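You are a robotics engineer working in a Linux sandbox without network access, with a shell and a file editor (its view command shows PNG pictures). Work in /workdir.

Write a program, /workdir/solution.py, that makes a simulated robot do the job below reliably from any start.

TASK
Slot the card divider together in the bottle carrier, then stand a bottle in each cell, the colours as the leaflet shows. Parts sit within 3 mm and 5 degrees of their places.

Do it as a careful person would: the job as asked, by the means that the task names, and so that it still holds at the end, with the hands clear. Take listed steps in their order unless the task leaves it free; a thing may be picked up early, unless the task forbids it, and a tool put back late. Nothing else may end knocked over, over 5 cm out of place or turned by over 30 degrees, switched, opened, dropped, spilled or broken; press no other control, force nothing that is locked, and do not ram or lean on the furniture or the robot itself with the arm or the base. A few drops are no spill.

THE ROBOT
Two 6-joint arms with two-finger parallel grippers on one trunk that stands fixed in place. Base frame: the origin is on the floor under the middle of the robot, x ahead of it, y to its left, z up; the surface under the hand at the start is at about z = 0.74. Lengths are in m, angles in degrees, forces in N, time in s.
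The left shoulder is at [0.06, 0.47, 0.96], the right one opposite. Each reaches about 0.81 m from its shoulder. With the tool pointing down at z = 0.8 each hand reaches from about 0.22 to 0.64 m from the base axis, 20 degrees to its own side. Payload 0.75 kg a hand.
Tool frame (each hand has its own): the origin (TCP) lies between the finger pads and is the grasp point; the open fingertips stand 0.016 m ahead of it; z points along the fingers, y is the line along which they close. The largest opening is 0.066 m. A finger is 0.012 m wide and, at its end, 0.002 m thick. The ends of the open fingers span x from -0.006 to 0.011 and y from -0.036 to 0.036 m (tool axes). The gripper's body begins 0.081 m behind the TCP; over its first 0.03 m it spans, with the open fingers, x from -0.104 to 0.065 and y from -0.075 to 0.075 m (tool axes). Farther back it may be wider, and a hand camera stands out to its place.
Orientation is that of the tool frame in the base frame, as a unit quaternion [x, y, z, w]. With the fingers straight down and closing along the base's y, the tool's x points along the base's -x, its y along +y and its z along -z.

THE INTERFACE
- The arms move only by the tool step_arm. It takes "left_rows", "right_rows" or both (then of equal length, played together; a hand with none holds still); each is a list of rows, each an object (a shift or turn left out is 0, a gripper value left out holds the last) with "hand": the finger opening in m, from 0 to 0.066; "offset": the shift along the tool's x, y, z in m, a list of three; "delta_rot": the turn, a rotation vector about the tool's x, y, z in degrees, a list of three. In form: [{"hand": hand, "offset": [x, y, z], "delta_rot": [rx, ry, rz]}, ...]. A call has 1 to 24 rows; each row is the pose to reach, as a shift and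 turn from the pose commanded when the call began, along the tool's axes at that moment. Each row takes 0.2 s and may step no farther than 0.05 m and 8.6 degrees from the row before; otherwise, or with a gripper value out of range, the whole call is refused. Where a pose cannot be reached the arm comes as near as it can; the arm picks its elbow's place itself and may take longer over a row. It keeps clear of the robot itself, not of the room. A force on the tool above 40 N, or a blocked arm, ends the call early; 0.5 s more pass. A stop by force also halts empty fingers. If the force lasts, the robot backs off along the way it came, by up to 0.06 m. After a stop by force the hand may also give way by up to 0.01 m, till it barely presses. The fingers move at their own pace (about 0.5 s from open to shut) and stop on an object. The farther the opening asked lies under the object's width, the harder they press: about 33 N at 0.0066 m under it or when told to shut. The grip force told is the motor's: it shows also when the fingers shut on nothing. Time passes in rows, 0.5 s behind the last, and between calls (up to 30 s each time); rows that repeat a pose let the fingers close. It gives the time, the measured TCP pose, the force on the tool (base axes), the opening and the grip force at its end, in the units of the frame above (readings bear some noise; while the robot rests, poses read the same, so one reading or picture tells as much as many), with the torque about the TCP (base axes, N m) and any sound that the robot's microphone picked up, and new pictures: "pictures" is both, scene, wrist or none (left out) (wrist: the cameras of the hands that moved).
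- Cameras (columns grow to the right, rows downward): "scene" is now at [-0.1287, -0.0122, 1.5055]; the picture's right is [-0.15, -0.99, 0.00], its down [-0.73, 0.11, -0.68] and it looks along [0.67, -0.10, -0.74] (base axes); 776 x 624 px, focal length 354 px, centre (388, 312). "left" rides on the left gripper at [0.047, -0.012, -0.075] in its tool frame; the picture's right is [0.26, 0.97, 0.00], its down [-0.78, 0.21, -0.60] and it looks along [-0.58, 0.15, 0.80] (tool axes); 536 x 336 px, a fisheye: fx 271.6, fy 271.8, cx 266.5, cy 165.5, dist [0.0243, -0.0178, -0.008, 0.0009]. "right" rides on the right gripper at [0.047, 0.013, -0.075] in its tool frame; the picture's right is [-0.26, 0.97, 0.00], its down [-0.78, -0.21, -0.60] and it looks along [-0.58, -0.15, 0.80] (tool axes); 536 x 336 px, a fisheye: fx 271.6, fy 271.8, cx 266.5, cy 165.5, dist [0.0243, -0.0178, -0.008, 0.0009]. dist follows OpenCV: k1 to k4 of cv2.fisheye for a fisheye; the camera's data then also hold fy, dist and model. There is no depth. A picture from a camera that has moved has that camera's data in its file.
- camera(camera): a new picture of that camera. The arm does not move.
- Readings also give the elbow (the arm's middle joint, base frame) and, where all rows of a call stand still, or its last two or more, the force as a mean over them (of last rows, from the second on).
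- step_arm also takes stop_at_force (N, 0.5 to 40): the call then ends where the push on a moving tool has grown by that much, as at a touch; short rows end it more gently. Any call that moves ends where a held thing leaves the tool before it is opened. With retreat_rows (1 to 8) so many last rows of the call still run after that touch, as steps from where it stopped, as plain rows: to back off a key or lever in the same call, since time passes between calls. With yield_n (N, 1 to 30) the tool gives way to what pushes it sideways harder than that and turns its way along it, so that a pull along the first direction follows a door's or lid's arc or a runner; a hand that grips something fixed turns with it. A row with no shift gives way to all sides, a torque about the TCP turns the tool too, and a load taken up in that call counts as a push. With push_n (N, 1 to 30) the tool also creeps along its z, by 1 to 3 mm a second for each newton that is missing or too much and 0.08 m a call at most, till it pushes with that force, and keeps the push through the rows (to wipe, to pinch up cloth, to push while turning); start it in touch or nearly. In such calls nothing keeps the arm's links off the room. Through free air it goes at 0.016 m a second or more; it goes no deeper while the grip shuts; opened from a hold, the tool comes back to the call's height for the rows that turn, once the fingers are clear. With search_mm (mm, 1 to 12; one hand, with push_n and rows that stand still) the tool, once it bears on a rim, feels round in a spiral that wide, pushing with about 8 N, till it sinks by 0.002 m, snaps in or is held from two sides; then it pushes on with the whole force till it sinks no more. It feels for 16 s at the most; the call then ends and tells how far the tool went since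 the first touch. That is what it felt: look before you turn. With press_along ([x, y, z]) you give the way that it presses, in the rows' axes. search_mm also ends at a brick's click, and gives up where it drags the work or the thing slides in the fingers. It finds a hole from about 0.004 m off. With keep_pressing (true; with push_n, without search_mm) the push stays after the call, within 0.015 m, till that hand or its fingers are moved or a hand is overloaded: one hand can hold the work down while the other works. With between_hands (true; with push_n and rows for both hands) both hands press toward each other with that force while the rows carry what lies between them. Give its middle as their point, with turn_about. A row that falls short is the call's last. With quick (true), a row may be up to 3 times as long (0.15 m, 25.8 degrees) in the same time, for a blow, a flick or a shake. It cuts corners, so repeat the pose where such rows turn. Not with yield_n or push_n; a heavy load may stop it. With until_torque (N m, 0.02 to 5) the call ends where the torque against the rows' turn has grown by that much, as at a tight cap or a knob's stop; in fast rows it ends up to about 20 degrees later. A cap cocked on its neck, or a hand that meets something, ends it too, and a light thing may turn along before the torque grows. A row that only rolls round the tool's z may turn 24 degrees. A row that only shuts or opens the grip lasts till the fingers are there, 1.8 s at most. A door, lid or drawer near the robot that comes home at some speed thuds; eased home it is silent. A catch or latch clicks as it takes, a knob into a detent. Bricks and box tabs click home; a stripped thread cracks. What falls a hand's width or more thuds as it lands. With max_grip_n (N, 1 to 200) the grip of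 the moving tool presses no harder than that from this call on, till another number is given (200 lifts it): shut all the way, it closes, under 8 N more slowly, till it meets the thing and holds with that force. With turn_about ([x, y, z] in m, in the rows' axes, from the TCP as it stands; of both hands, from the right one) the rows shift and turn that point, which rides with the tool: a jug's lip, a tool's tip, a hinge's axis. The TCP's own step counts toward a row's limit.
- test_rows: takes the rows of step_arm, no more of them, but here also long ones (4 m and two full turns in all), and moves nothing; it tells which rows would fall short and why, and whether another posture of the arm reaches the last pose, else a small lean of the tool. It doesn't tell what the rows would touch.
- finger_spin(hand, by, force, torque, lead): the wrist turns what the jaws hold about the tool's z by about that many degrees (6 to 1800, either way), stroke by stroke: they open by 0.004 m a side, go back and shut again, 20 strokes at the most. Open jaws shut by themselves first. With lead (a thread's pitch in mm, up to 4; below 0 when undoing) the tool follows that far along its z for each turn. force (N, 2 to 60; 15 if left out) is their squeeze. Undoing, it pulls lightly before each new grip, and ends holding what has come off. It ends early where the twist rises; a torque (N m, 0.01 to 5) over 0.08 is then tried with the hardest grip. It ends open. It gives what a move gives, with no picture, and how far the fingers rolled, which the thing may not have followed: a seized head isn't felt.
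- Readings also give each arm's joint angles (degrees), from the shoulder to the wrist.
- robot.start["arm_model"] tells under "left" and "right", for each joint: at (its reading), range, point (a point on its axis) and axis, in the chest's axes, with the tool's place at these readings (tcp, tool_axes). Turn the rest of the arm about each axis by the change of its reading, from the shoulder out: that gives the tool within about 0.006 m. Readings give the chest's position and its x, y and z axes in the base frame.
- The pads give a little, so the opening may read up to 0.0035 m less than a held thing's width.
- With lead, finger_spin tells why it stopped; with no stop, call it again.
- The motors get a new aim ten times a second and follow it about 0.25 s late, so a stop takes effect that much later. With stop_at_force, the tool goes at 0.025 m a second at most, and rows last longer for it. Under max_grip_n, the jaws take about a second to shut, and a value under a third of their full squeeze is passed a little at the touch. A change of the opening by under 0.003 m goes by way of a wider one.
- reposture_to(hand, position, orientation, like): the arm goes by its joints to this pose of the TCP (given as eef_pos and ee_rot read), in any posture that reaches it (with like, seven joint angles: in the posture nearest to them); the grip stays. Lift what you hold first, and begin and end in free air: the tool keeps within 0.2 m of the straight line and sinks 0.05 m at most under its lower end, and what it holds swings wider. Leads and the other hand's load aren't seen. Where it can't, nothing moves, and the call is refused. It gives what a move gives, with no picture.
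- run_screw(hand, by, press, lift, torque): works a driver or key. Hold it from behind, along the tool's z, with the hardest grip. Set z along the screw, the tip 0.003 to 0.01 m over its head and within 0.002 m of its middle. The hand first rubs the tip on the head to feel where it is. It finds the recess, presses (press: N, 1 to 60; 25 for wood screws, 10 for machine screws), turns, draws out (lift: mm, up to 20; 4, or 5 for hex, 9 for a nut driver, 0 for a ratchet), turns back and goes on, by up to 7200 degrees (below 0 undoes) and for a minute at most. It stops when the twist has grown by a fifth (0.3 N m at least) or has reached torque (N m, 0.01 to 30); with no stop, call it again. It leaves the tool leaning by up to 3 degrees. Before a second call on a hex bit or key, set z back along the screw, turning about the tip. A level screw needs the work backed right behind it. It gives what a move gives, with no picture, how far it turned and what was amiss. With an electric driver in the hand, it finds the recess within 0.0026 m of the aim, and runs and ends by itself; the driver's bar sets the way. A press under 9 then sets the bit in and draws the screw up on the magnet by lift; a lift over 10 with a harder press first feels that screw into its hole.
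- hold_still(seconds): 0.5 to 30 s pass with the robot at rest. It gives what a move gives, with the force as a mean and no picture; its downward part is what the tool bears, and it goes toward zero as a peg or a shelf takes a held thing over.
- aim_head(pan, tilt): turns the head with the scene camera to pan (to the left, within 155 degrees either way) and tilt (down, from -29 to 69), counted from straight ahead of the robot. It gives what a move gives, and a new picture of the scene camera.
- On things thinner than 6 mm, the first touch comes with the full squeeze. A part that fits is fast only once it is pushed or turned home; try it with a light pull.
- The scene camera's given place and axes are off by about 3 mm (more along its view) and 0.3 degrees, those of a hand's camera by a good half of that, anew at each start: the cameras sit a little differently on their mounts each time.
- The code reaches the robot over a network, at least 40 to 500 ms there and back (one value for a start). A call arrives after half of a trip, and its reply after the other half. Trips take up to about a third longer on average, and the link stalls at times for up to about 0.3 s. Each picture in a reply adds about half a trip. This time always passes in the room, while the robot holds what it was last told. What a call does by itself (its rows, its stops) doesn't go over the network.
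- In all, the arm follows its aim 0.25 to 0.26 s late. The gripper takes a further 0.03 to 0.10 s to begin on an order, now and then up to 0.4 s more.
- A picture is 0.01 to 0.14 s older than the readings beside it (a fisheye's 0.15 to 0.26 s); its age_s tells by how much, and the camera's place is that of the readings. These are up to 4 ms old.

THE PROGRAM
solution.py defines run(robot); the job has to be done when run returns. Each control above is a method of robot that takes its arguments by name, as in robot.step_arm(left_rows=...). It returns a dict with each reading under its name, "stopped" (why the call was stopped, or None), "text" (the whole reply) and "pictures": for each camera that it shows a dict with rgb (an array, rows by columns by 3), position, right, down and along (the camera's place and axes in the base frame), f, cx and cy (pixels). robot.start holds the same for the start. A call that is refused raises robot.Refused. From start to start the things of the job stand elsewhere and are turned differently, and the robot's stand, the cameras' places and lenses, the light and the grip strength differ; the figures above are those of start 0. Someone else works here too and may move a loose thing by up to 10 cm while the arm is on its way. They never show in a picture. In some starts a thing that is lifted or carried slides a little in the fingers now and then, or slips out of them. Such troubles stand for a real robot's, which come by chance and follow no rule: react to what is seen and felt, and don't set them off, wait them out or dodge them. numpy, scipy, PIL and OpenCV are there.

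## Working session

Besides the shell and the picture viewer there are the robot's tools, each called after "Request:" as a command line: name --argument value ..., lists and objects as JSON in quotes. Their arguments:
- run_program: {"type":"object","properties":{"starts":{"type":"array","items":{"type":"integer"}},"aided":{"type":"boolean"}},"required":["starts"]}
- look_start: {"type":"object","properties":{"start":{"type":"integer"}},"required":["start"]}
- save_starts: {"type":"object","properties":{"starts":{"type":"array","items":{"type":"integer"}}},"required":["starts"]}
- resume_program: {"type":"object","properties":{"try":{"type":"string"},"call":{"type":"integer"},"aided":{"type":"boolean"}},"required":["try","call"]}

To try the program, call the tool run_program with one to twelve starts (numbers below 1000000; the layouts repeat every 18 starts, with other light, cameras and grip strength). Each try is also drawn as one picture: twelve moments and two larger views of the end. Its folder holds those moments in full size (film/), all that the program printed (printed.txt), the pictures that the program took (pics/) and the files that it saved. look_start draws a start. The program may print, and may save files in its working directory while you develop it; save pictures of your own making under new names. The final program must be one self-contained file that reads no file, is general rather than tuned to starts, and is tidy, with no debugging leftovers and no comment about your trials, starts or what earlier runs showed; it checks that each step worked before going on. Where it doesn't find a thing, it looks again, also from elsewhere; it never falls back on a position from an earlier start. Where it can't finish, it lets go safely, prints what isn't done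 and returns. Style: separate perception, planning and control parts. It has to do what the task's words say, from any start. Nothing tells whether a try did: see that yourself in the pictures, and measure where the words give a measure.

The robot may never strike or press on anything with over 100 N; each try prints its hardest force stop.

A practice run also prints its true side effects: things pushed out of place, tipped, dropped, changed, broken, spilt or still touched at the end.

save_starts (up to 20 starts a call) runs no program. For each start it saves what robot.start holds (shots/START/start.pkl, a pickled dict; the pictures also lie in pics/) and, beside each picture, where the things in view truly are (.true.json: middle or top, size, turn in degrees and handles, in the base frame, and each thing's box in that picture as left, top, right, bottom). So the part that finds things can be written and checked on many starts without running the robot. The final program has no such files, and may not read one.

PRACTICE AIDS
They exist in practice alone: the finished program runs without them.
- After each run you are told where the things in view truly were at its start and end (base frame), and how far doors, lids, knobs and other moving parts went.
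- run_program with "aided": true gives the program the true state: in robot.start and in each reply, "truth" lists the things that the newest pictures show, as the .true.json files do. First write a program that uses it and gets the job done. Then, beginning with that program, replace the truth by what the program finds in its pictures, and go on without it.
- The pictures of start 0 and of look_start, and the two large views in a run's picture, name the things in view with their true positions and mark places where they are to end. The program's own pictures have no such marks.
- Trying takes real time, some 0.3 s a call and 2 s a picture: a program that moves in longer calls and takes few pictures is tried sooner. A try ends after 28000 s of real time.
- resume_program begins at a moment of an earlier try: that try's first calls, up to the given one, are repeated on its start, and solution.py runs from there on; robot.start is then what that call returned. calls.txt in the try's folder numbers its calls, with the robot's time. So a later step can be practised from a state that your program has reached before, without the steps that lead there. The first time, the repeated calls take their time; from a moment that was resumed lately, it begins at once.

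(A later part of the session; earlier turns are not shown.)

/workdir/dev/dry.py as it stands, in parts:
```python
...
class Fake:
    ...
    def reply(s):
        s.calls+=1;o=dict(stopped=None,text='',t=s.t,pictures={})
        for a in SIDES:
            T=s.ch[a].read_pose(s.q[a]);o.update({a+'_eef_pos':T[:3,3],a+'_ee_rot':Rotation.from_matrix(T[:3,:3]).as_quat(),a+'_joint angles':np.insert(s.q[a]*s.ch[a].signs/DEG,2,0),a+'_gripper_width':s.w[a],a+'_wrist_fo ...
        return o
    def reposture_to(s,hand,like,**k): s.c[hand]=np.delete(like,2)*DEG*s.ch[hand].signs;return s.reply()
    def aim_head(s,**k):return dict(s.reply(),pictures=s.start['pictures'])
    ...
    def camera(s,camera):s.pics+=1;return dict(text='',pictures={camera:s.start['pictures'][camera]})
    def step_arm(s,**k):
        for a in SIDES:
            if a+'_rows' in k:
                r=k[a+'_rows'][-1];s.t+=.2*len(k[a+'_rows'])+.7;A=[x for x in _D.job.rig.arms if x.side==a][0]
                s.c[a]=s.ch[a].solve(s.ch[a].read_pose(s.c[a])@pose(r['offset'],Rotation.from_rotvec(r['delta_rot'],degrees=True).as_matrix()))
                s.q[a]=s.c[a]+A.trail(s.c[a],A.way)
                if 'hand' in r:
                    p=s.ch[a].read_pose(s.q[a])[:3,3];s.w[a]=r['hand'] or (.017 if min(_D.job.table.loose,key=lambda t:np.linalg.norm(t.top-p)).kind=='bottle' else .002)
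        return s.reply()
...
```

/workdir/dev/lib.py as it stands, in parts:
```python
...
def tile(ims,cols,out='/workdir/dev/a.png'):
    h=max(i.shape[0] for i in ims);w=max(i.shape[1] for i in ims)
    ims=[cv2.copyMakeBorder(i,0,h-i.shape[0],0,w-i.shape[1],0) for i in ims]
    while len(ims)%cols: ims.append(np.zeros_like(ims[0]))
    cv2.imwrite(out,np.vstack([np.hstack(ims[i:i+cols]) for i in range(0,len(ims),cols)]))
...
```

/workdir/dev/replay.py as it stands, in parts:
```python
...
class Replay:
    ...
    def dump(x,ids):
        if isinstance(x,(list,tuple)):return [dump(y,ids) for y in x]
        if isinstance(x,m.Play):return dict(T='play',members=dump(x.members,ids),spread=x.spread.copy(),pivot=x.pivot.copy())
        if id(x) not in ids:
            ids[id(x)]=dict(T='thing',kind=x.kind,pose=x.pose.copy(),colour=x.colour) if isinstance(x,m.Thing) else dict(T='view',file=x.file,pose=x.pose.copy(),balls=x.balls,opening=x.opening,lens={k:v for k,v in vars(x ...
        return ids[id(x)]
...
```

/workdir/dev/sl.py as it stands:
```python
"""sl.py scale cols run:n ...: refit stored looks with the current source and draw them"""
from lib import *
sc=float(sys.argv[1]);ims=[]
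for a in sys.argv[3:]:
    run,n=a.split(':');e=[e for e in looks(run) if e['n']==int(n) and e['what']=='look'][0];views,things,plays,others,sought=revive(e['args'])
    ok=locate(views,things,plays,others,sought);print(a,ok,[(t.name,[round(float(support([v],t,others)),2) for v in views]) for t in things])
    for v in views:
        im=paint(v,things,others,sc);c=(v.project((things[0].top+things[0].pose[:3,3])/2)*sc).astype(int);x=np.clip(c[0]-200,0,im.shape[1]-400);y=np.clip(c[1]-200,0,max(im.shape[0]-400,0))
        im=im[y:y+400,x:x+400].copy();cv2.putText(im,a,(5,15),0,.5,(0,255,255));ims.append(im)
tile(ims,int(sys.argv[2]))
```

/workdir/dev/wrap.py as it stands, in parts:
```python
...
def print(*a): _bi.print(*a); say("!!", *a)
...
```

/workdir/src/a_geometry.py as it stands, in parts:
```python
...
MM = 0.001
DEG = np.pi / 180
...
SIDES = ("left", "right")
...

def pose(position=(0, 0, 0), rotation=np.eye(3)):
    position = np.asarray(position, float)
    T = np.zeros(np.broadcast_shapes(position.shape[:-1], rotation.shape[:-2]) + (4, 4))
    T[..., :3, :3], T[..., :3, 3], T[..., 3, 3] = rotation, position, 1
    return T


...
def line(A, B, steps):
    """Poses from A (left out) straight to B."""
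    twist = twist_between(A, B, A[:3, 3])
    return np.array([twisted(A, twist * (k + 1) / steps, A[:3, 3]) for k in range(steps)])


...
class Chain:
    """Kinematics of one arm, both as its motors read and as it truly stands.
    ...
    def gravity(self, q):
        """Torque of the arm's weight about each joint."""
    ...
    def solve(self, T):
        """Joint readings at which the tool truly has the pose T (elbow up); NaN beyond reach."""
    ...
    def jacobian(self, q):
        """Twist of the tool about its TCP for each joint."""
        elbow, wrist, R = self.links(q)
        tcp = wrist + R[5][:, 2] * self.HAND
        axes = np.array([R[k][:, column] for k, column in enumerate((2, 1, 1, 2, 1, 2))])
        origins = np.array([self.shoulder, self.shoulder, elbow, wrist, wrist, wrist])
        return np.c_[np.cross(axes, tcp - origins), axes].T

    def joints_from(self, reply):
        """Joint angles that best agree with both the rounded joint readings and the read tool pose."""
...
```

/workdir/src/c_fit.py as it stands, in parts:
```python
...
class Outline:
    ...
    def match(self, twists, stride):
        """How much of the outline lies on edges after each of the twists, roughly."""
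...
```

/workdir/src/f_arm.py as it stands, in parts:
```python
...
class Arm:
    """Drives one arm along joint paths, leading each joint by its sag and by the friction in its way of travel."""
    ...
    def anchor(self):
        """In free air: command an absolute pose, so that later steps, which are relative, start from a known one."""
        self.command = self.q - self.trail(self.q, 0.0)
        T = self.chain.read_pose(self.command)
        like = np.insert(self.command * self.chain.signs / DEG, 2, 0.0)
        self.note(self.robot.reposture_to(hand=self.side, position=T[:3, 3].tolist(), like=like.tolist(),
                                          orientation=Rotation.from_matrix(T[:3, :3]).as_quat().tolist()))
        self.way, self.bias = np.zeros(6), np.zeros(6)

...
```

View /workdir/dev/a.png

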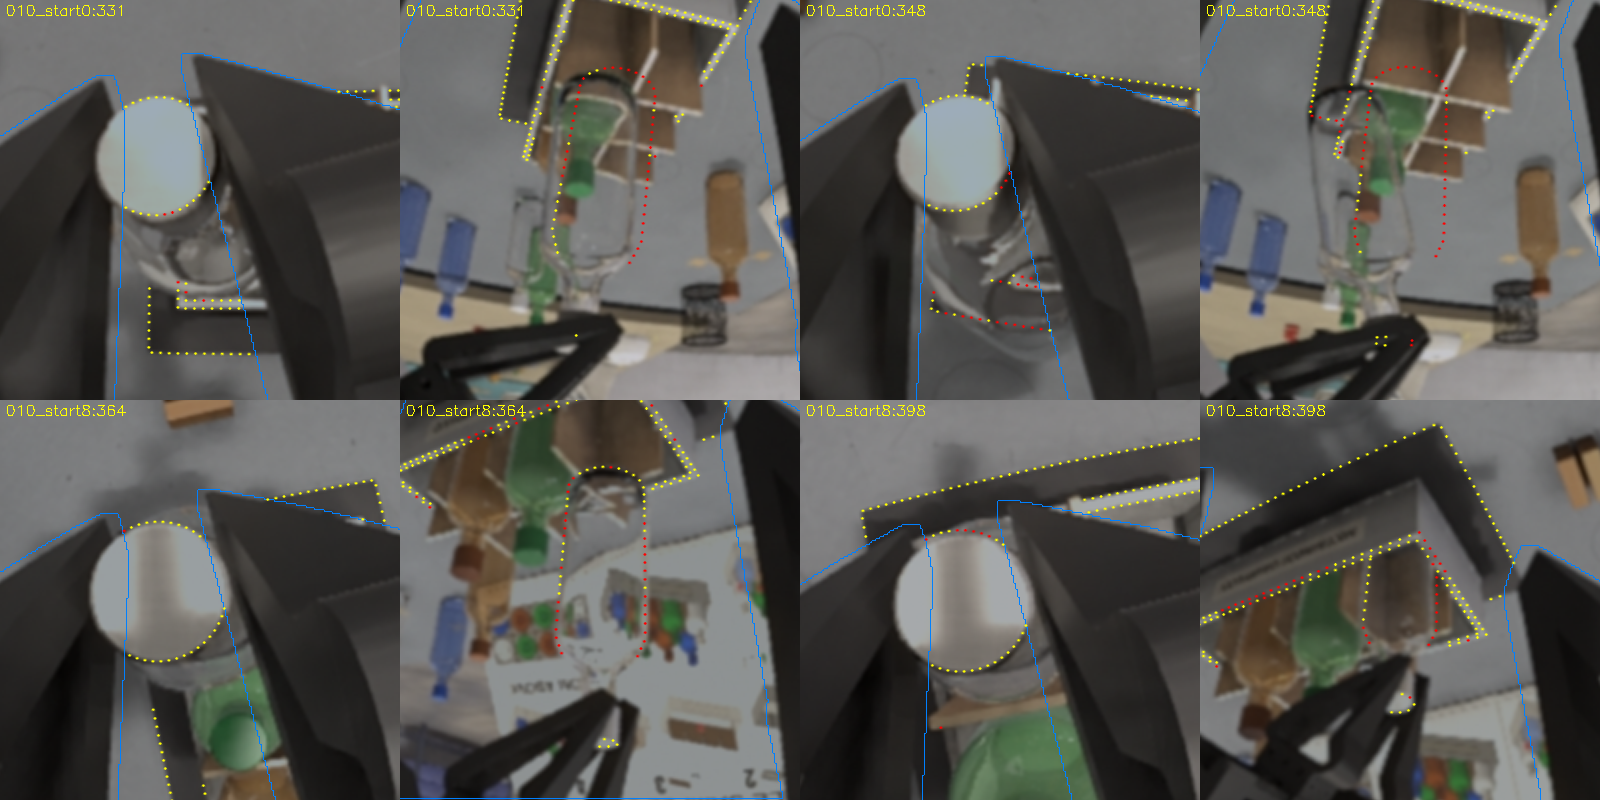

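```bash
cd /workdir/runs && for r in 0 7 11; do echo "== $r"; grep -B9 -m1 "bottle is blocked" 010_start$r/trace.txt | sed 's/| carrier.*moved/ moved/; s/ q \[.*//' | cut -c1-230; done
```

```text
== 0
[312 494s]     mv r 1 free [437.4  81.  971.4] e [ 0.7 -1.5 -4.8 -0.5  0.3 -0.2] F [4.7, 7.3, -1.5]
[313 494s]     mv r 1 free [437.4  81.  971.4] e [ 0.9 -0.9 -1.1 -0.1 -0.1 -0.1] F [0.0, 0.8, -2.4]
[314 495s]     mv r 1 free [437.4  81.  971.4] e [ 0.1 -0.1 -0.3  0.  -0.1  0. ] F [2.8, 6.0, -0.8]
[317 496s]   look True clear bottle [0.7, 0.39] err[-0.9 -1.1 -0.5] lean 0.2/1  moved [ 0.1 -0.2  0.   0.   0.  -0. ] [ 0.4 -0.  -0.2 -0.  -0.1  0.1] [-0.1  0.1  0.   0.   0.   0.1] [ 0.2 -0.2 -0.4 -0.2  0.2 -0. ]
[318 498s]     mv r 1 free [437.1  81.  971.8] e [-0.6 -0.6 -3.1 -0.   0.1  0. ] F [4.4, 8.3, -0.9]
[319 499s]     mv r 1 free [437.1  81.  971.8] e [-0.4 -0.6 -0.  -0.2  0.   0.1] F [-1.8, -5.3, -1.3]
[320 500s]     mv r 1 free [437.1  81.  971.8] e [-0.4 -0.8 -0.3 -0.2  0.  -0. ] F [-2.5, -6.5, -2.0]
[321 501s]     mv r 4 touch [437.1  81.  951.8] e [-0.2 -0.1  0.5 -0.1  0.1 -0.1] F [-0.2, 0.7, -0.5]
[322 503s]     mv r 7 touch [441.1  77.  920.8] e [ 0.5  2.   6.4  0.  -0.4 -0.2] F [-1.3, -0.7, 3.5]
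[322 503s] !! Trouble: the clear bottle is blocked on its way into the front cell 1.
== 7
[482 737s]     mv r 13 free [ 530.   -31.9 1036.3] e [ 0.1  0.1 -0.6 -0.1  0.1 -0.1] F [-5.8, -4.3, -3.5]
[483 739s]     mv l 5 free [ 422.    88.4 1005.3] e [ 0.1  1.6 -0.5  0.2 -0.2  0.3] F [-3.8, 4.4, -1.6]
[484 741s]     mv r 5 free [544.  -22.  978.3] e [ 0.4  0.4 -0.5  0.   0.3 -0.1] F [8.2, 4.8, -0.8]
[487 742s]   look True amber bottle [0.48, 0.68] err[ 0.1 -0.8  0.3] lean 0.6/1  moved [ 0.1 -0.1  0.   0.  -0.   0. ] [ 0.1  0.2 -0.3  0.   0.  -0. ] [-0.1  0.   0.   0.   0.   0. ] [-0.1  0.5  0.4 -0.6 -0.1  0. ]
[488 744s]     mv r 2 free [547.1 -22.5 965.9] e [ 0.1  0.7 -1.9 -0.2  0.1 -0.1] F [8.3, 5.8, -0.5]
[489 744s]     mv r 1 free [547.1 -22.5 965.9] e [ 0.2  0.8 -1.  -0.  -0.  -0.1] F [7.0, 5.1, 0.4]
[492 746s]   look True amber bottle [0.52, 0.67] err[ 0.2 -0.7  0.4] lean 0.1/1  moved [-0.  -0.2 -0.3  0.  -0.   0. ] [ 0.1  0.1 -0.1 -0.  -0.  -0. ] [0.  0.1 0.  0.  0.  0. ] [-0.  -0.2 -0.3  0.  -0.  -0. ]
[493 747s]     mv r 1 free [547.1 -22.4 966. ] e [-0.2  0.1 -0.3  0.2 -0.2  0. ] F [8.0, 5.1, 0.4]
[494 748s]     mv r 4 touch [547.1 -22.4 946. ] e [-0.3  0.1  5.9  0.2 -0.4  0. ] F [-0.9, -0.4, -0.9]
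[494 748s] !! Trouble: the amber bottle is blocked on its way into the back cell 2.
== 11
[540 924s]     mv r 5 free [500.2  25.7 977.5] e [-1.5  1.2  0.3 -0.   0.2  0.3] F [5.4, 5.8, 0.5]
[543 926s]   look True blue bottle [0.62, 0.8] err[ 0.9 -1.9  0.4] lean 0.9/1  moved [-0.1 -0.1  0.1 -0.   0.  -0. ] [-0.  -0.  -0.1 -0.  -0.  -0. ] [0.1 0.3 0.  0.  0.  0.2] [-0.1  0.2 -0.4 -0.2  0.7 -0. ]
[544 928s]     mv r 2 free [503.2  28.8 965.9] e [-0.9  0.3 -3.6 -0.4  0.3  0.2] F [-1.5, -1.0, 0.2]
[545 928s]     mv r 1 free [503.2  28.8 965.9] e [-0.4  0.1 -4.1 -0.3  0.3  0.2] F [3.9, 3.4, -2.8]
[546 929s]     mv r 1 free [503.2  28.8 965.9] e [-0.1  0.2 -1.3  0.1  0.1 -0.1] F [5.7, 6.3, -0.3]
[549 930s]   look True blue bottle [0.77, 0.87] err[ 1.  -1.4 -0.1] lean 0.2/1  moved [ 0.  -0.   0.2  0.   0.  -0. ] [ 0.   0.1 -0.2 -0.  -0.   0. ] [ 0. -0. -0.  0.  0. -0.] [-0.   0.  -0.2  0.   0.1  0. ]
[550 932s]     mv r 1 free [503.2  28.7 966.3] e [-0.3 -0.5 -1.3 -0.1  0.1  0. ] F [0.3, -0.6, -2.1]
[551 933s]     mv r 1 free [503.2  28.7 966.3] e [ 0.4 -0.4 -0.1 -0.  -0.1 -0. ] F [3.2, 3.3, -1.8]
[552 935s]     mv r 4 touch [503.2  28.7 946.3] e [ 0.6 -0.1  4.7  0.3 -0.3 -0. ] F [3.9, 3.4, -0.4]
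[552 935s] !! Trouble: the blue bottle is blocked on its way into the back cell 1.
```

```bash
cd /workdir/runs && for r in 4 6; do echo "== $r"; grep -B9 -m2 "strip is blocked" 010_start$r/trace.txt | sed 's/| carrier.*moved/ moved/; s/ q \[.*//' | cut -c1-200; done; grep "!!" 010_start*/trace.txt | cut -c1-200
```

```text
== 4
[160 376s]     mv l 2 free [460.1  26.2 879.6] e [ 0.6  1.5 -2.  -0.   0.3  0.2] F [-1.8, 2.7, -0.4]
[161 377s]     mv l 1 free [460.1  26.2 879.6] e [1.  0.  1.  0.2 0.2 0.2] F [-3.1, 1.7, -1.9]
[162 378s]     mv l 1 free [460.1  26.2 879.6] e [ 0.7 -1.5  1.8 -0.4  0.1  0.1] F [4.4, -3.9, -0.3]
[165 380s]   look True long strip [0.71, 0.71] err[-0.7  0.2  0.4] lean 2.3/2  moved [ 0.4  0.1 -0.1 -0.   0.   0. ] [-0.6 -0.   0.4 -0.  -0.  -0. ] [-0.  -0.1  0.   0.   0.   0.1] [0.4 0.1 0.2 0.1 0.
[166 382s]     mv l 1 free [459.9  26.  879.3] e [ 1.  -0.5  0.7 -0.  -0.2 -0. ] F [4.2, -3.6, -2.2]
[167 383s]     mv l 1 free [459.9  26.  879.3] e [-0.1 -0.2 -1.2  0.1 -0.1 -0. ] F [4.8, -4.3, -1.1]
[168 384s]     mv l 3 touch [459.9  26.2 869.3] e [-2.3  0.2  0.1 -0.   0.  -0.1] F [-1.0, 0.5, 1.1]
[169 386s]     mv l 2 touch [459.9  22.1 868.3] e [-1.5  3.7 -1.5  0.2  0.3 -0. ] F [-4.9, 5.9, 0.8]
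[170 387s]     mv l 4 touch [459.9  24.9 853.7] e [ 0.2 -1.2  8.2 -0.7 -0.2  0.4] F [2.1, -3.4, 4.4]
[170 387s] !! Trouble: the long strip is blocked on its way into the long grooves.
--
[181 402s]     mv l 1 free [459.9  24.9 878.4] e [-2.7 -0.4 -2.3  0.2  0.5 -0.3] F [-3.2, 2.1, 0.5]
[182 403s]     mv l 1 free [459.9  24.9 878.4] e [ 0.1 -0.6 -1.9 -0.2 -0.1 -0.1] F [2.6, -3.1, -1.4]
[185 405s]   look True long strip [0.76, 0.73] err[-0.6 -0.  -0.2] lean 2.5/2  moved [ 0.4  0.2  0.4 -0.  -0.   0. ] [-0.5 -0.1  0.4 -0.  -0.  -0. ] [ 0.  -0.3  0.   0.   0.  -0. ] [ 0.4 -0.2  0.4  0.
[186 407s]     mv l 1 free [459.9  24.9 878.3] e [-0.8 -0.1  1.9 -0.1 -0.2 -0.3] F [0.9, -0.4, -1.9]
[187 408s]     mv l 1 free [459.9  24.9 878.3] e [-0.1 -0.1  2.3 -0.1 -0.2 -0.1] F [-1.8, 1.9, 0.1]
[188 409s]     mv l 1 free [459.9  24.9 878.3] e [ 0.3  0.3  2.4 -0.1 -0.2 -0. ] F [-2.9, 1.7, 0.3]
[189 410s]     mv l 3 touch [459.9  25.1 868.3] e [ 1.6  0.1 -0.1  0.2  0.   0.3] F [0.7, 0.2, 0.7]
[190 411s]     mv l 1 touch [459.9  20.9 867.3] e [ 1.3  1.1 -0.7  0.2  0.2  0.1] F [-3.4, 5.6, -0.1]
[191 413s]     mv l 4 touch [459.9  23.7 852.7] e [ 3.8 -1.9 11.9 -0.9 -0.3  0.5] F [-2.6, 4.0, 10.3]
[191 413s] !! Trouble: the long strip is blocked on its way into the long grooves.
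== 6
[175 403s]     mv l 17 free [350.4 -39.5 922.2] e [-0.2 -0.5  1.  -0.3 -0.  -0.1] F [-1.7, 5.6, 0.0]
[176 405s]     mv r 6 free [573.4 -23.1 891.4] e [ 0.1 -0.9 -2.8 -0.4  0.4 -0.2] F [1.5, 1.2, 0.9]
[179 406s]   look True long strip [0.89, 0.68] err[-0.4  0.1 -0.2] lean 0.7/1  moved [-0.1  0.4 -0.2  0.   0.   0. ] [-0.4 -0.1  0.   0.   0.   0. ] [-0.1 -0.1  0.   0.   0.  -0. ] [-0.5  0.1 -1.3 -0.
[180 409s]     mv r 2 free [573.6 -22.  882. ] e [-1.6 -1.  -3.1 -0.2  0.6 -0. ] F [-4.6, -2.7, 0.6]
[181 410s]     mv r 1 free [573.6 -22.  882. ] e [-0.6 -1.1 -3.3 -0.3  0.3 -0.2] F [-5.1, -3.6, 0.0]
[182 411s]     mv r 1 free [573.6 -22.  882. ] e [-0.8 -0.1 -1.2 -0.3  0.2 -0.2] F [-5.7, -3.9, -0.6]
[183 412s]     mv r 3 touch [573.6 -22.2 872. ] e [-0.3  1.8  1.   0.1 -0.1  0.3] F [-1.0, -0.1, 0.4]
[184 413s]     mv r 1 touch [573.6 -18.  871. ] e [ 1.4 -0.2  1.  -0.1  0.2 -0.2] F [-7.7, -5.6, 0.1]
[185 415s]     mv r 4 touch [573.6 -21.  856.5] e [ 2.8  1.1 11.5  1.  -0.5 -0.3] F [1.5, 0.1, 7.9]
[185 415s] !! Trouble: the long strip is blocked on its way into the long grooves.
010_start0/trace.txt:[322 503s] !! Trouble: the clear bottle is blocked on its way into the front cell 1.
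010_start0/trace.txt:[339 525s] !! Trouble: the clear bottle is blocked on its way into the front cell 1.
010_start0/trace.txt:[364 552s] !! Trouble: the clear bottle is blocked on its way into the front cell 1.
010_start0/trace.txt:[377 572s] !! Trouble: not seen where expected: clear bottle.
010_start0/trace.txt:[377 572s] !! Not done: nothing sits in the front cell 1, front cell 4, back cell 2, back cell 3, back cell 1, back cell 4.
010_start10/trace.txt:[338 581s] !! Trouble: not seen where expected: carrier or amber bottle.
010_start10/trace.txt:[619 992s] !! Done: the divider and all bottles are in place.
010_start11/trace.txt:[552 935s] !! Trouble: the blue bottle is blocked on its way into the back cell 1.
010_start11/trace.txt:[643 1060s] !! Done: the divider and all bottles are in place.
010_start12/trace.txt:[178 393s] !! Trouble: the left arm stopped: stopped in row 13 (left hand): the held thing left the tool; the commanded pose is now the measured one.
010_start12/trace.txt:[183 404s] !! Trouble: the left arm has no free way.
010_start12/trace.txt:[185 407s] !! Trouble: the left arm has no free way.
010_start12/trace.txt:[187 409s] !! Trouble: the left arm has no free way.
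010_start12/trace.txt:[187 409s] !! Not done: nothing sits in the right slot, left slot, front cell 2, front cell 3, front cell 1, front cell 4, back cell 2, back cell 3, back cell 1, back cell 4.
010_start4/trace.txt:[113 258s] !! Trouble: no part found for the back cell 4.
010_start4/trace.txt:[170 387s] !! Trouble: the long strip is blocked on its way into the long grooves.
010_start4/trace.txt:[191 413s] !! Trouble: the long strip is blocked on its way into the long grooves.
010_start4/trace.txt:[198 431s] !! Not done: nothing sits in the long grooves, middle slot, right slot, left slot, front cell 2, front cell 3, front cell 1, front cell 4, back cell 2, back cell 3, bac
010_start5/trace.txt:[93 205s] !! Trouble: the left arm stopped: stopped in row 6 (left hand): the force on the tool passed its limit at 46 N (the readings are from after the stop); the commanded pose
010_start5/trace.txt:[127 285s] !! Trouble: not seen where expected: long strip.
010_start5/trace.txt:[158 360s] !! Trouble: not seen where expected: long strip.
010_start5/trace.txt:[161 366s] !! Not done: nothing sits in the long grooves, middle slot, right slot, left slot, front cell 2, front cell 3, front cell 1, front cell 4, back cell 2, back cell 3, bac
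010_start6/trace.txt:[93 206s] !! Trouble: the left arm stopped: stopped in row 6 (left hand): the force on the tool passed its limit at 52 N (the readings are from after the stop); the commanded pose
010_start6/trace.txt:[185 415s] !! Trouble: the long strip is blocked on its way into the long grooves.
010_start6/trace.txt:[555 1040s] !! Trouble: no way to fill the back cell 3.
010_start6/trace.txt:[611 1165s] !! Trouble: no way to fill the back cell 3.
010_start6/trace.txt:[639 1226s] !! Trouble: no way to fill the back cell 3.
010_start6/trace.txt:[642 1239s] !! Not done: nothing sits in the back cell 3, back cell 1, back cell 4.
010_start7/trace.txt:[325 541s] !! Trouble: the amber bottle has not gone home in the front cell 3.
010_start7/trace.txt:[494 748s] !! Trouble: the amber bottle is blocked on its way into the back cell 2.
010_start7/trace.txt:[646 970s] !! Done: the divider and all bottles are in place.
010_start8/trace.txt:[630 1078s] !! Done: the divider and all bottles are in place.
010_start9/trace.txt:[575 919s] !! Done: the divider and all bottles are in place.
```

```bash
cd /workdir/dev && cat > ctl.py <<'EOF'
"""ctl.py: joint commands and readings of all moves in stored runs -> ctl.pkl"""
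from lib import *
import re
out={}
for f in sorted(glob.glob('/workdir/runs/%s/log.pkl'%sys.argv[1])):
    run=f.split('/')[-2];start,log=pickle.load(open(f,'rb'))
    touch={int(m.group(1)) for l in open(f.replace('log.pkl','trace.txt')) if (m:=re.match(r'\[(\d+) .*mv . \d+ touch',l))}
    for side in SIDES:
        ch=Chain(side,start);q=ch.joints_from(start);C=None;ev=[];n=0;c=q
        for name,k,o in log:
            if isinstance(o,str):continue
            n+=1
            if side+'_eef_pos' not in o:continue
            q1=ch.joints_from(o);cs=None
            if name=='reposture_to' and k['hand']==side: C=pose(k['position'],Rotation.from_quat(k['orientation']).as_matrix());cs=ch.solve(C[None])
            elif name=='step_arm' and side+'_rows' in k and C is not None:
                T=np.array([C@pose(r['offset'],Rotation.from_rotvec(r['delta_rot'],degrees=True).as_matrix()) for r in k[side+'_rows']]);C=T[-1];cs=ch.solve(T)
                if o['stopped']:C=None
            if C is not None: ev.append(dict(n=n,t=o['t'],name=name,cs=cs,q0=q,q=q1,g=ch.gravity(q1),touch=n in touch,w=o[side+'_gripper_width'],F=o[side+'_wrist_force'],tq=o[side+'_torque'],J=ch.jacobian(q1)))
            q=q1
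        out[run,side]=ev
pickle.dump(out,open('ctl.pkl','wb'))
EOF
python3 ctl.py '010*' && cat > c1.py <<'EOF'
from lib import *
D=pickle.load(open('ctl.pkl','rb'))
ev=D[sys.argv[1],sys.argv[2]];a,b=int(sys.argv[3]),int(sys.argv[4])
f=lambda v:' '.join('%6.2f'%x for x in v/DEG)
for e in ev:
    if e['cs'] is not None:c=e['cs'][-1]
    if a<=e['n']<=b: print(e['n'],'%6.1f'%e['t'],'T' if e['touch'] else ' ','%2d'%(0 if e['cs'] is None else len(e['cs'])),'dq',f(e['q']-e['q0']),' | lead',f(c+Arm.SAG*e['g']-e['q']))
EOF
python3 c1.py 010_start4 left 156 192
```

```text
156  372.5    6 dq  -0.04   4.26   9.48  -4.19 -11.82   8.20  | lead  -0.28   0.57   0.64  -0.38   0.06   0.23
157  373.8    0 dq   0.00   0.01   0.08  -0.01  -0.01   0.08  | lead  -0.28   0.57   0.56  -0.37   0.07   0.16
160  376.3    2 dq  -0.55   1.49  -1.29   2.62   0.83  -2.29  | lead  -0.50   0.53  -0.42   0.33   0.11  -0.51
161  377.3    1 dq  -0.18   0.02  -0.71   0.60   0.47  -0.69  | lead  -0.40  -0.72   0.26  -0.18  -0.40   0.14
162  378.4    1 dq  -0.00  -0.05   0.17  -0.68  -0.36   0.60  | lead  -0.41  -1.13   1.10   0.04  -0.41   0.30
163  379.8    0 dq  -0.02  -0.03   0.16  -0.01  -0.11   0.01  | lead  -0.38  -1.10   0.94   0.05  -0.29   0.29
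166  382.0    1 dq  -0.02  -0.03   0.09   0.41  -0.19   0.01  | lead  -0.39  -1.17   1.15   0.06  -0.38   0.32
167  383.0    1 dq  -0.07  -0.05   0.43  -0.02  -0.30   0.07  | lead  -0.33  -1.16   0.83  -0.08  -0.10   0.25
168  384.5 T  3 dq  -0.03   0.27   1.28  -0.81  -1.20   1.12  | lead   0.17   0.85   0.19  -0.06   0.01   0.02
169  385.7 T  2 dq  -0.02   0.57  -0.63   0.20   0.28  -0.42  | lead  -0.58   0.93  -1.01   0.32   0.09  -0.71
170  387.3 T  4 dq   0.66  -0.19   2.80  -5.33  -3.69   5.00  | lead   0.17   1.33   0.64   0.20  -0.14   0.44
171  389.7    8 dq   0.05  -6.66  -9.35   6.16  13.72 -10.79  | lead   0.12  -0.79  -0.82   0.16   0.08  -0.54
172  390.8    1 dq   0.02  -0.03  -0.01  -0.05  -0.01  -0.02  | lead  -0.02   0.03   0.01   0.05   0.01   0.02
173  391.8    0 dq  -0.01  -0.01  -0.00   0.22   0.02  -0.00  | lead  -0.02   0.03   0.02  -0.17  -0.00   0.02
174  393.7    4 dq   0.15   0.48  -2.13   0.78   2.26  -0.90  | lead   0.24   0.55  -0.48   0.08  -0.05  -0.33
175  395.5    0 dq   0.00   0.02  -0.08   0.04   0.01   0.02  | lead   0.23   0.53  -0.39   0.04  -0.06  -0.35
176  397.5    6 dq   0.04   3.58  10.78  -4.93 -12.89   9.21  | lead   0.00   1.09  -0.63   0.13   0.69  -0.37
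177  398.9    0 dq  -0.00   0.13   0.02  -0.05   0.02   0.02  | lead   0.01   0.97  -0.65   0.18   0.67  -0.39
180  401.3    2 dq   0.03   0.71   1.30  -3.43  -2.32   3.06  | lead   0.45   0.96  -0.10  -0.33   0.44   0.28
181  402.3    1 dq   0.08   0.27  -0.02  -0.32   0.62   0.22  | lead   0.44   0.73  -0.53  -0.09   0.14   0.14
182  403.3    1 dq   0.13   0.04   0.01  -0.29  -0.65   0.49  | lead   0.36  -0.58  -0.92   0.34   0.46  -0.35
183  404.6    0 dq   0.01  -0.02  -0.01   0.00   0.01  -0.00  | lead   0.34  -0.56  -0.91   0.34   0.45  -0.35
186  406.7    1 dq   0.00  -0.36   0.03   0.09   0.43   0.08  | lead   0.39  -0.56  -1.03   0.32   0.38  -0.71
187  407.7    1 dq   0.01  -0.03  -0.03   0.12  -0.11  -0.27  | lead   0.39   1.14  -1.04   0.29   0.40  -0.77
188  408.8    1 dq   0.06   0.01  -0.01  -0.07   0.01   0.03  | lead   0.34   1.24  -1.07   0.26   0.43  -0.82
189  410.2 T  3 dq   0.01   1.29   0.01  -0.31  -0.89   0.47  | lead   0.22   0.85   0.24  -0.42   0.10   0.36
190  411.2 T  1 dq  -0.24   0.60  -0.79   0.07   0.20  -0.33  | lead  -0.33   0.87  -0.72  -0.22  -0.04  -0.00
191  412.8 T  4 dq   0.87  -0.29   2.68  -6.26  -2.82   6.03  | lead   0.20   1.75   0.54   0.17  -0.11   0.48
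192  415.0    7 dq  -0.07  -6.84  -8.60   7.98  11.61 -13.21  | lead   0.43  -0.63  -1.04   0.21   0.61  -0.41
```

```bash
cd /workdir/dev && cat > c2.py <<'EOF'
from lib import *
D=pickle.load(open('ctl.pkl','rb'))
W,H=500,260;ims=[]
for key in [('010_start8','right'),('010_start7','right'),('010_start11','left')]:
  ev=D[key]
  for j in (0,1,2):
    im=np.full((H,W,3),255,np.uint8)
    for y in (-1,-.5,0,.5,1):cv2.line(im,(0,int(H/2-y*90)),(W,int(H/2-y*90)),(200,200,200))
    c0=None
    for e in ev:
        if e['cs'] is None:continue
        cs=np.r_[[c0 if c0 is not None else e['cs'][0]],e['cs']];c0=cs[-1]
        lead=(cs[-1]+Arm.SAG*e['g']-e['q'])[j]/DEG;dq=(e['q']-e['q0'])[j]/DEG;last=(cs[-1]-cs[max(len(cs)-4,0)])[j]/DEG
        p=(int(e['n']/650*W),int(H/2-lead*90))
        if abs(dq)>1 and abs(last)>1 and len(cs)>3: cv2.circle(im,p,3,(0,0,255) if last>0 else (255,0,0),1 if e['touch'] else -1)
        elif abs(dq)<.06: cv2.circle(im,p,1,(0,150,0),-1)
    cv2.putText(im,f'{key} j{j+1}',(5,12),0,.4,(0,0,0));ims.append(im)
tile(ims,3)
EOF
python3 c2.py
```

```text
(no output)
```

View /workdir/dev/a.png

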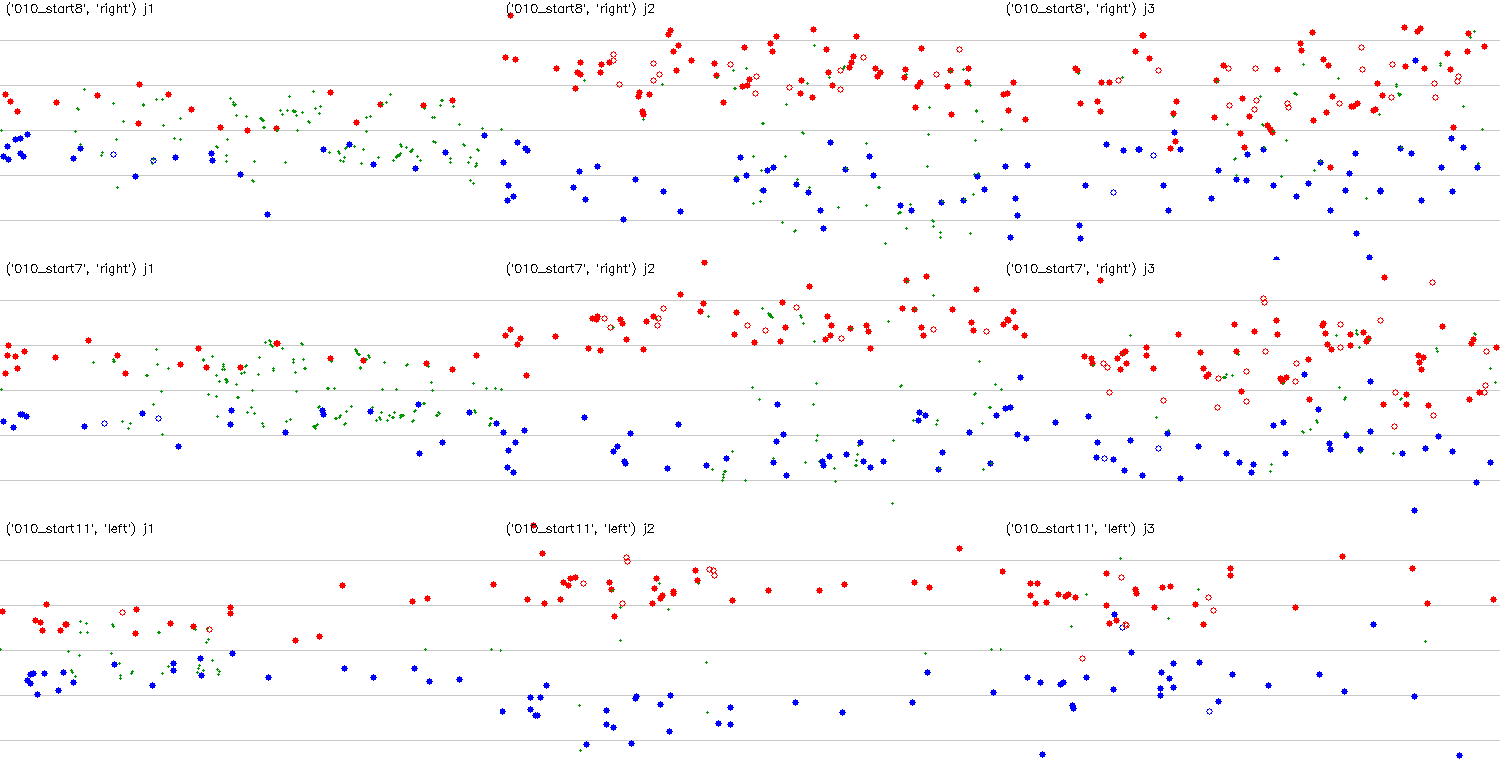

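```bash
cd /workdir/dev && cat > c3.py <<'EOF'
from lib import *
D=pickle.load(open('ctl.pkl','rb'))
W,H=420,330;ims=[]
for key in [('010_start8','right'),('010_start7','right')]:
  ev=D[key]
  for j in (0,1,2):
    im=np.full((H,W,3),255,np.uint8);cv2.line(im,(0,H//2),(W,H//2),(200,200,200));cv2.line(im,(W//2,0),(W//2,H),(200,200,200))
    c0=None
    for e in ev:
        if e['cs'] is None:continue
        cs=np.r_[[c0 if c0 is not None else e['cs'][0]],e['cs']];c0=cs[-1]
        lead=(cs[-1]+Arm.SAG*e['g']-e['q'])[j]/DEG;dq=(e['q']-e['q0'])[j]/DEG;last=(cs[-1]-cs[max(len(cs)-4,0)])[j]/DEG
        tau=-(e['J'].T@np.r_[e['F'],e['tq']])[j]
        p=(int(W/2+lead*130),int(H/2-tau*70))
        if abs(dq)>1 and abs(last)>1 and len(cs)>3: cv2.circle(im,p,3,(0,0,255) if last>0 else (255,0,0),1 if e['touch'] else -1)
        elif abs(dq)<.06: cv2.circle(im,p,1,(0,150,0),-1)
        else: cv2.circle(im,p,1,(0,0,0),-1)
    cv2.putText(im,f'{key} j{j+1}',(5,12),0,.4,(0,0,0));ims.append(im)
tile(ims,3)
EOF
python3 c3.py
```

```text
(no output)
```

View /workdir/dev/a.png

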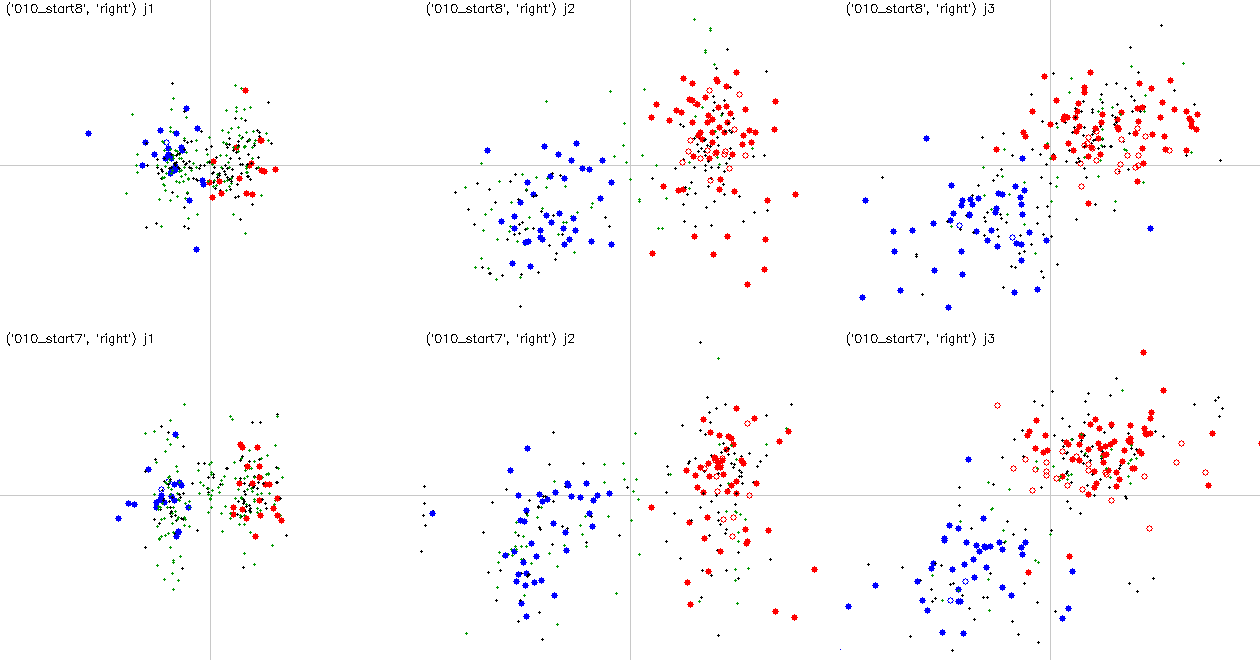

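```bash
cd /workdir/dev && cat > c4.py <<'EOF'
from lib import *
D=pickle.load(open('ctl.pkl','rb'))
R=[]
for k,(key,ev) in enumerate(D.items()):
    c0=None
    for i,e in enumerate(x for x in ev if x['cs'] is not None):
        cs=np.r_[[c0 if c0 is not None else e['cs'][0]],e['cs']];c0=cs[-1]
        lead=(cs[-1]+Arm.SAG*e['g']-e['q']);last=(cs[-1]-cs[max(len(cs)-4,1)])/DEG
        ok=(np.abs(last)>.5)&(len(cs)>3)
        res=np.where(ok,lead-np.sign(last)*(Arm.FRICTION+Arm.FRICTION_PER_LOAD*np.abs(e['g'])),np.nan)
        if not e['touch'] or e['w']>.01:R.append((k,i,e['t'],res,e['J'],e['q'],len(cs),np.sign(last)))
A=np.array([r[3] for r in R])/DEG
print('sd',np.nanstd(A,0),np.nanmean(A,0));full=~np.isnan(A).any(1)&(np.abs(np.nan_to_num(A))<1.5).all(1);print(full.sum());print(np.corrcoef(A[full].T))
C=np.array([r[4]@r[3]/U for r,f in zip(R,full) if f]);print('cart sd',C.std(0),'mad',1.48*np.median(np.abs(C-np.median(C,0)),0))
rng=np.random.default_rng(0);S=np.stack([rng.permutation(c) for c in A[full].T],1);print('shuffled',np.std([r[4]@s*DEG/U for r,s in zip([r for r,f in zip(R,full) if f],S)],0))
for j in (0,1,2):
  for lo,hi in ((0,3),(3,5),(5,8),(8,12),(12,20),(20,40),(40,100)):
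    P=np.array([(a[3][j],b[3][j]) for i,a in enumerate(R) for b in R[i+1:i+30] if a[0]==b[0] and lo<b[2]-a[2]<=hi]);P=P[(np.abs(P)<1.2*DEG).all(1)]
    print('j%d %d-%d n%d r=%.2f'%(j+1,lo,hi,len(P),np.corrcoef(P.T)[0,1]),end=' | ')
  print()
EOF
python3 c4.py
```

```text
sd [0.15 0.27 0.47 0.25 0.28 0.31] [ 0.01 -0.03 -0.04  0.03  0.02 -0.01]
396
[[ 1.   -0.08  0.06 -0.38 -0.05  0.44]
 [-0.08  1.   -0.86  0.03  0.65  0.05]
 [ 0.06 -0.86  1.   -0.05 -0.79 -0.03]
 [-0.38  0.03 -0.05  1.    0.   -0.52]
 [-0.05  0.65 -0.79  0.    1.    0.03]
 [ 0.44  0.05 -0.03 -0.52  0.03  1.  ]]
cart sd [0.94 0.88 1.18 0.16 0.15 0.17] mad [0.85 0.87 0.94 0.16 0.16 0.18]
shuffled [1.55 1.57 3.3  0.39 0.44 0.3 ]
j1 0-3 n79 r=0.22 | j1 3-5 n123 r=0.14 | j1 5-8 n182 r=-0.06 | j1 8-12 n228 r=0.03 | j1 12-20 n412 r=-0.00 | j1 20-40 n728 r=0.01 | j1 40-100 n1825 r=0.02 | 
j2 0-3 n281 r=0.21 | j2 3-5 n449 r=0.10 | j2 5-8 n556 r=0.20 | j2 8-12 n751 r=0.08 | j2 12-20 n1254 r=0.07 | j2 20-40 n2901 r=0.00 | j2 40-100 n6455 r=0.01 | 
j3 0-3 n278 r=0.27 | j3 3-5 n431 r=0.14 | j3 5-8 n540 r=0.15 | j3 8-12 n753 r=0.03 | j3 12-20 n1225 r=0.15 | j3 20-40 n2920 r=0.09 | j3 40-100 n6300 r=0.05 | 
```

```bash
cd /workdir/dev && cat > c5.py <<'EOF'
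from lib import *
D=pickle.load(open('ctl.pkl','rb'))
R=[]
for k,(key,ev) in enumerate(D.items()):
    c0=None
    for i,e in enumerate(x for x in ev if x['cs'] is not None):
        cs=np.r_[[c0 if c0 is not None else e['cs'][0]],e['cs']];c0=cs[-1]
        lead=(cs[-1]+Arm.SAG*e['g']-e['q']);dq=(e['q']-e['q0'])/DEG
        if len(cs)>3: last=(cs[-1]-cs[max(len(cs)-4,1)])/DEG;ok=np.abs(last)>.5
        else: last=dq;ok=np.abs(dq)>.15
        res=np.where(ok,lead-np.sign(last)*(Arm.FRICTION+Arm.FRICTION_PER_LOAD*np.abs(e['g'])),np.nan)/DEG
        if e['touch'] and e['w']<.01:res*=np.nan
        sig=np.sqrt((np.linalg.inv(e['J'])**2)@np.r_[[.85*MM]*3,[.16*DEG]*3]**2)/DEG
        R.append((k,res/sig,np.linalg.norm((e['J']@(cs[-1]-cs[0]))[:3])/MM,len(cs)-1,np.linalg.norm((e['J']@dq*DEG)[:3])/MM,e['w']))
for lo,hi in ((-1,.01),(.01,1),(1,2),(2,4),(4,8),(8,16),(16,28),(28,45),(45,80),(80,2000)):
    P=np.array([(a[1][j],b[1][j]) for a,b in zip(R,R[1:]) if a[0]==b[0] and lo<b[2]<=hi for j in range(6)]);P=P[(np.abs(P)<5).all(1)]
    print(lo,hi,len(P),'r=%.2f'%np.corrcoef(P.T)[0,1],P.std(0),'moved',np.percentile([b[4] for b in R if lo<b[2]<=hi],[10,50,90]))
EOF
python3 c5.py; python3 - <<'EOF'
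import pickle
s,log=pickle.load(open('/workdir/runs/010_start8/log.pkl','rb'))
print(log[386][1]);print(log[386][2]['text'][:1200])
EOF
```

```text
-1 0.01 409 r=-0.01 [0.95 0.97] moved [0.33 0.99 2.62]
0.01 1 57 r=0.35 [1.17 0.96] moved [0.15 0.52 1.67]
1 2 74 r=0.52 [1.01 0.71] moved [0.19 1.17 2.91]
2 4 143 r=0.39 [1.01 0.84] moved [0.33 1.27 3.26]
4 8 360 r=0.22 [0.97 0.96] moved [ 0.59  1.95 10.17]
8 16 513 r=0.31 [1.01 0.99] moved [ 0.95  5.6  13.12]
16 28 395 r=0.31 [0.89 0.93] moved [ 2.24 16.71 23.26]
28 45 1275 r=0.40 [0.86 0.85] moved [20.88 33.72 38.47]
45 80 637 r=0.11 [0.96 0.88] moved [54.03 58.66 73.71]
80 2000 3820 r=0.10 [0.91 0.9 ] moved [ 94.86 167.14 480.47]
{'right_rows': [{'offset': [-0.0, 0.0, 0.0], 'delta_rot': [0.0, 0.0, 0.0], 'hand': 0.066}]}
t: 722.3
left_eef_pos: [0.2888, 0.0578, 0.9663]
left_ee_rot: [0.381, 0.916, -0.053, 0.115]
left_wrist_force: [0.0, 1.2, -0.2]
left_mean force: [-0.23, 0.47, -0.12]
left_torque: [0.02, -0.01, -0.04]
left_gripper_width: 0.0661
left_grasp_force: 0.1
left_joint angles: [62.5, 14.5, 0.0, 90.1, -4.2, 61.4, 18.9]
left_elbow: [0.12, 0.3505, 1.2362]
right_eef_pos: [0.4437, -0.026, 0.9827]
right_ee_rot: [0.691, 0.652, 0.201, -0.239]
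right_wrist_force: [-0.7, -0.2, -1.8]
right_mean force: [0.12, -0.44, -1.91]
right_torque: [0.02, -0.03, 0.0]
right_gripper_width: 0.066
right_grasp_force: 0.0
right_joint angles: [39.8, 32.3, 0.0, 64.9, 32.3, 63.0, 123.2]
right_elbow: [0.2236, -0.332, 1.1806]
right joints allow a turn about the tool's z of: [50.0, -290.0]
chest position: [0.0001, -0.0, 0.9601]
chest axes: [[1.0, 0.0, 0.0], [0.0, 1.0, 0.0], [0.0, 0.0, 1.0]]
head pan, tilt: [-5.9, 50.0]
```

```bash
cd /workdir/dev && python3 sl.py 2 4 010_start7:325 010_start10:338 010_start10:457 010_start10:538 010_start11:162 >/dev/null
```

```text
(no output)
```

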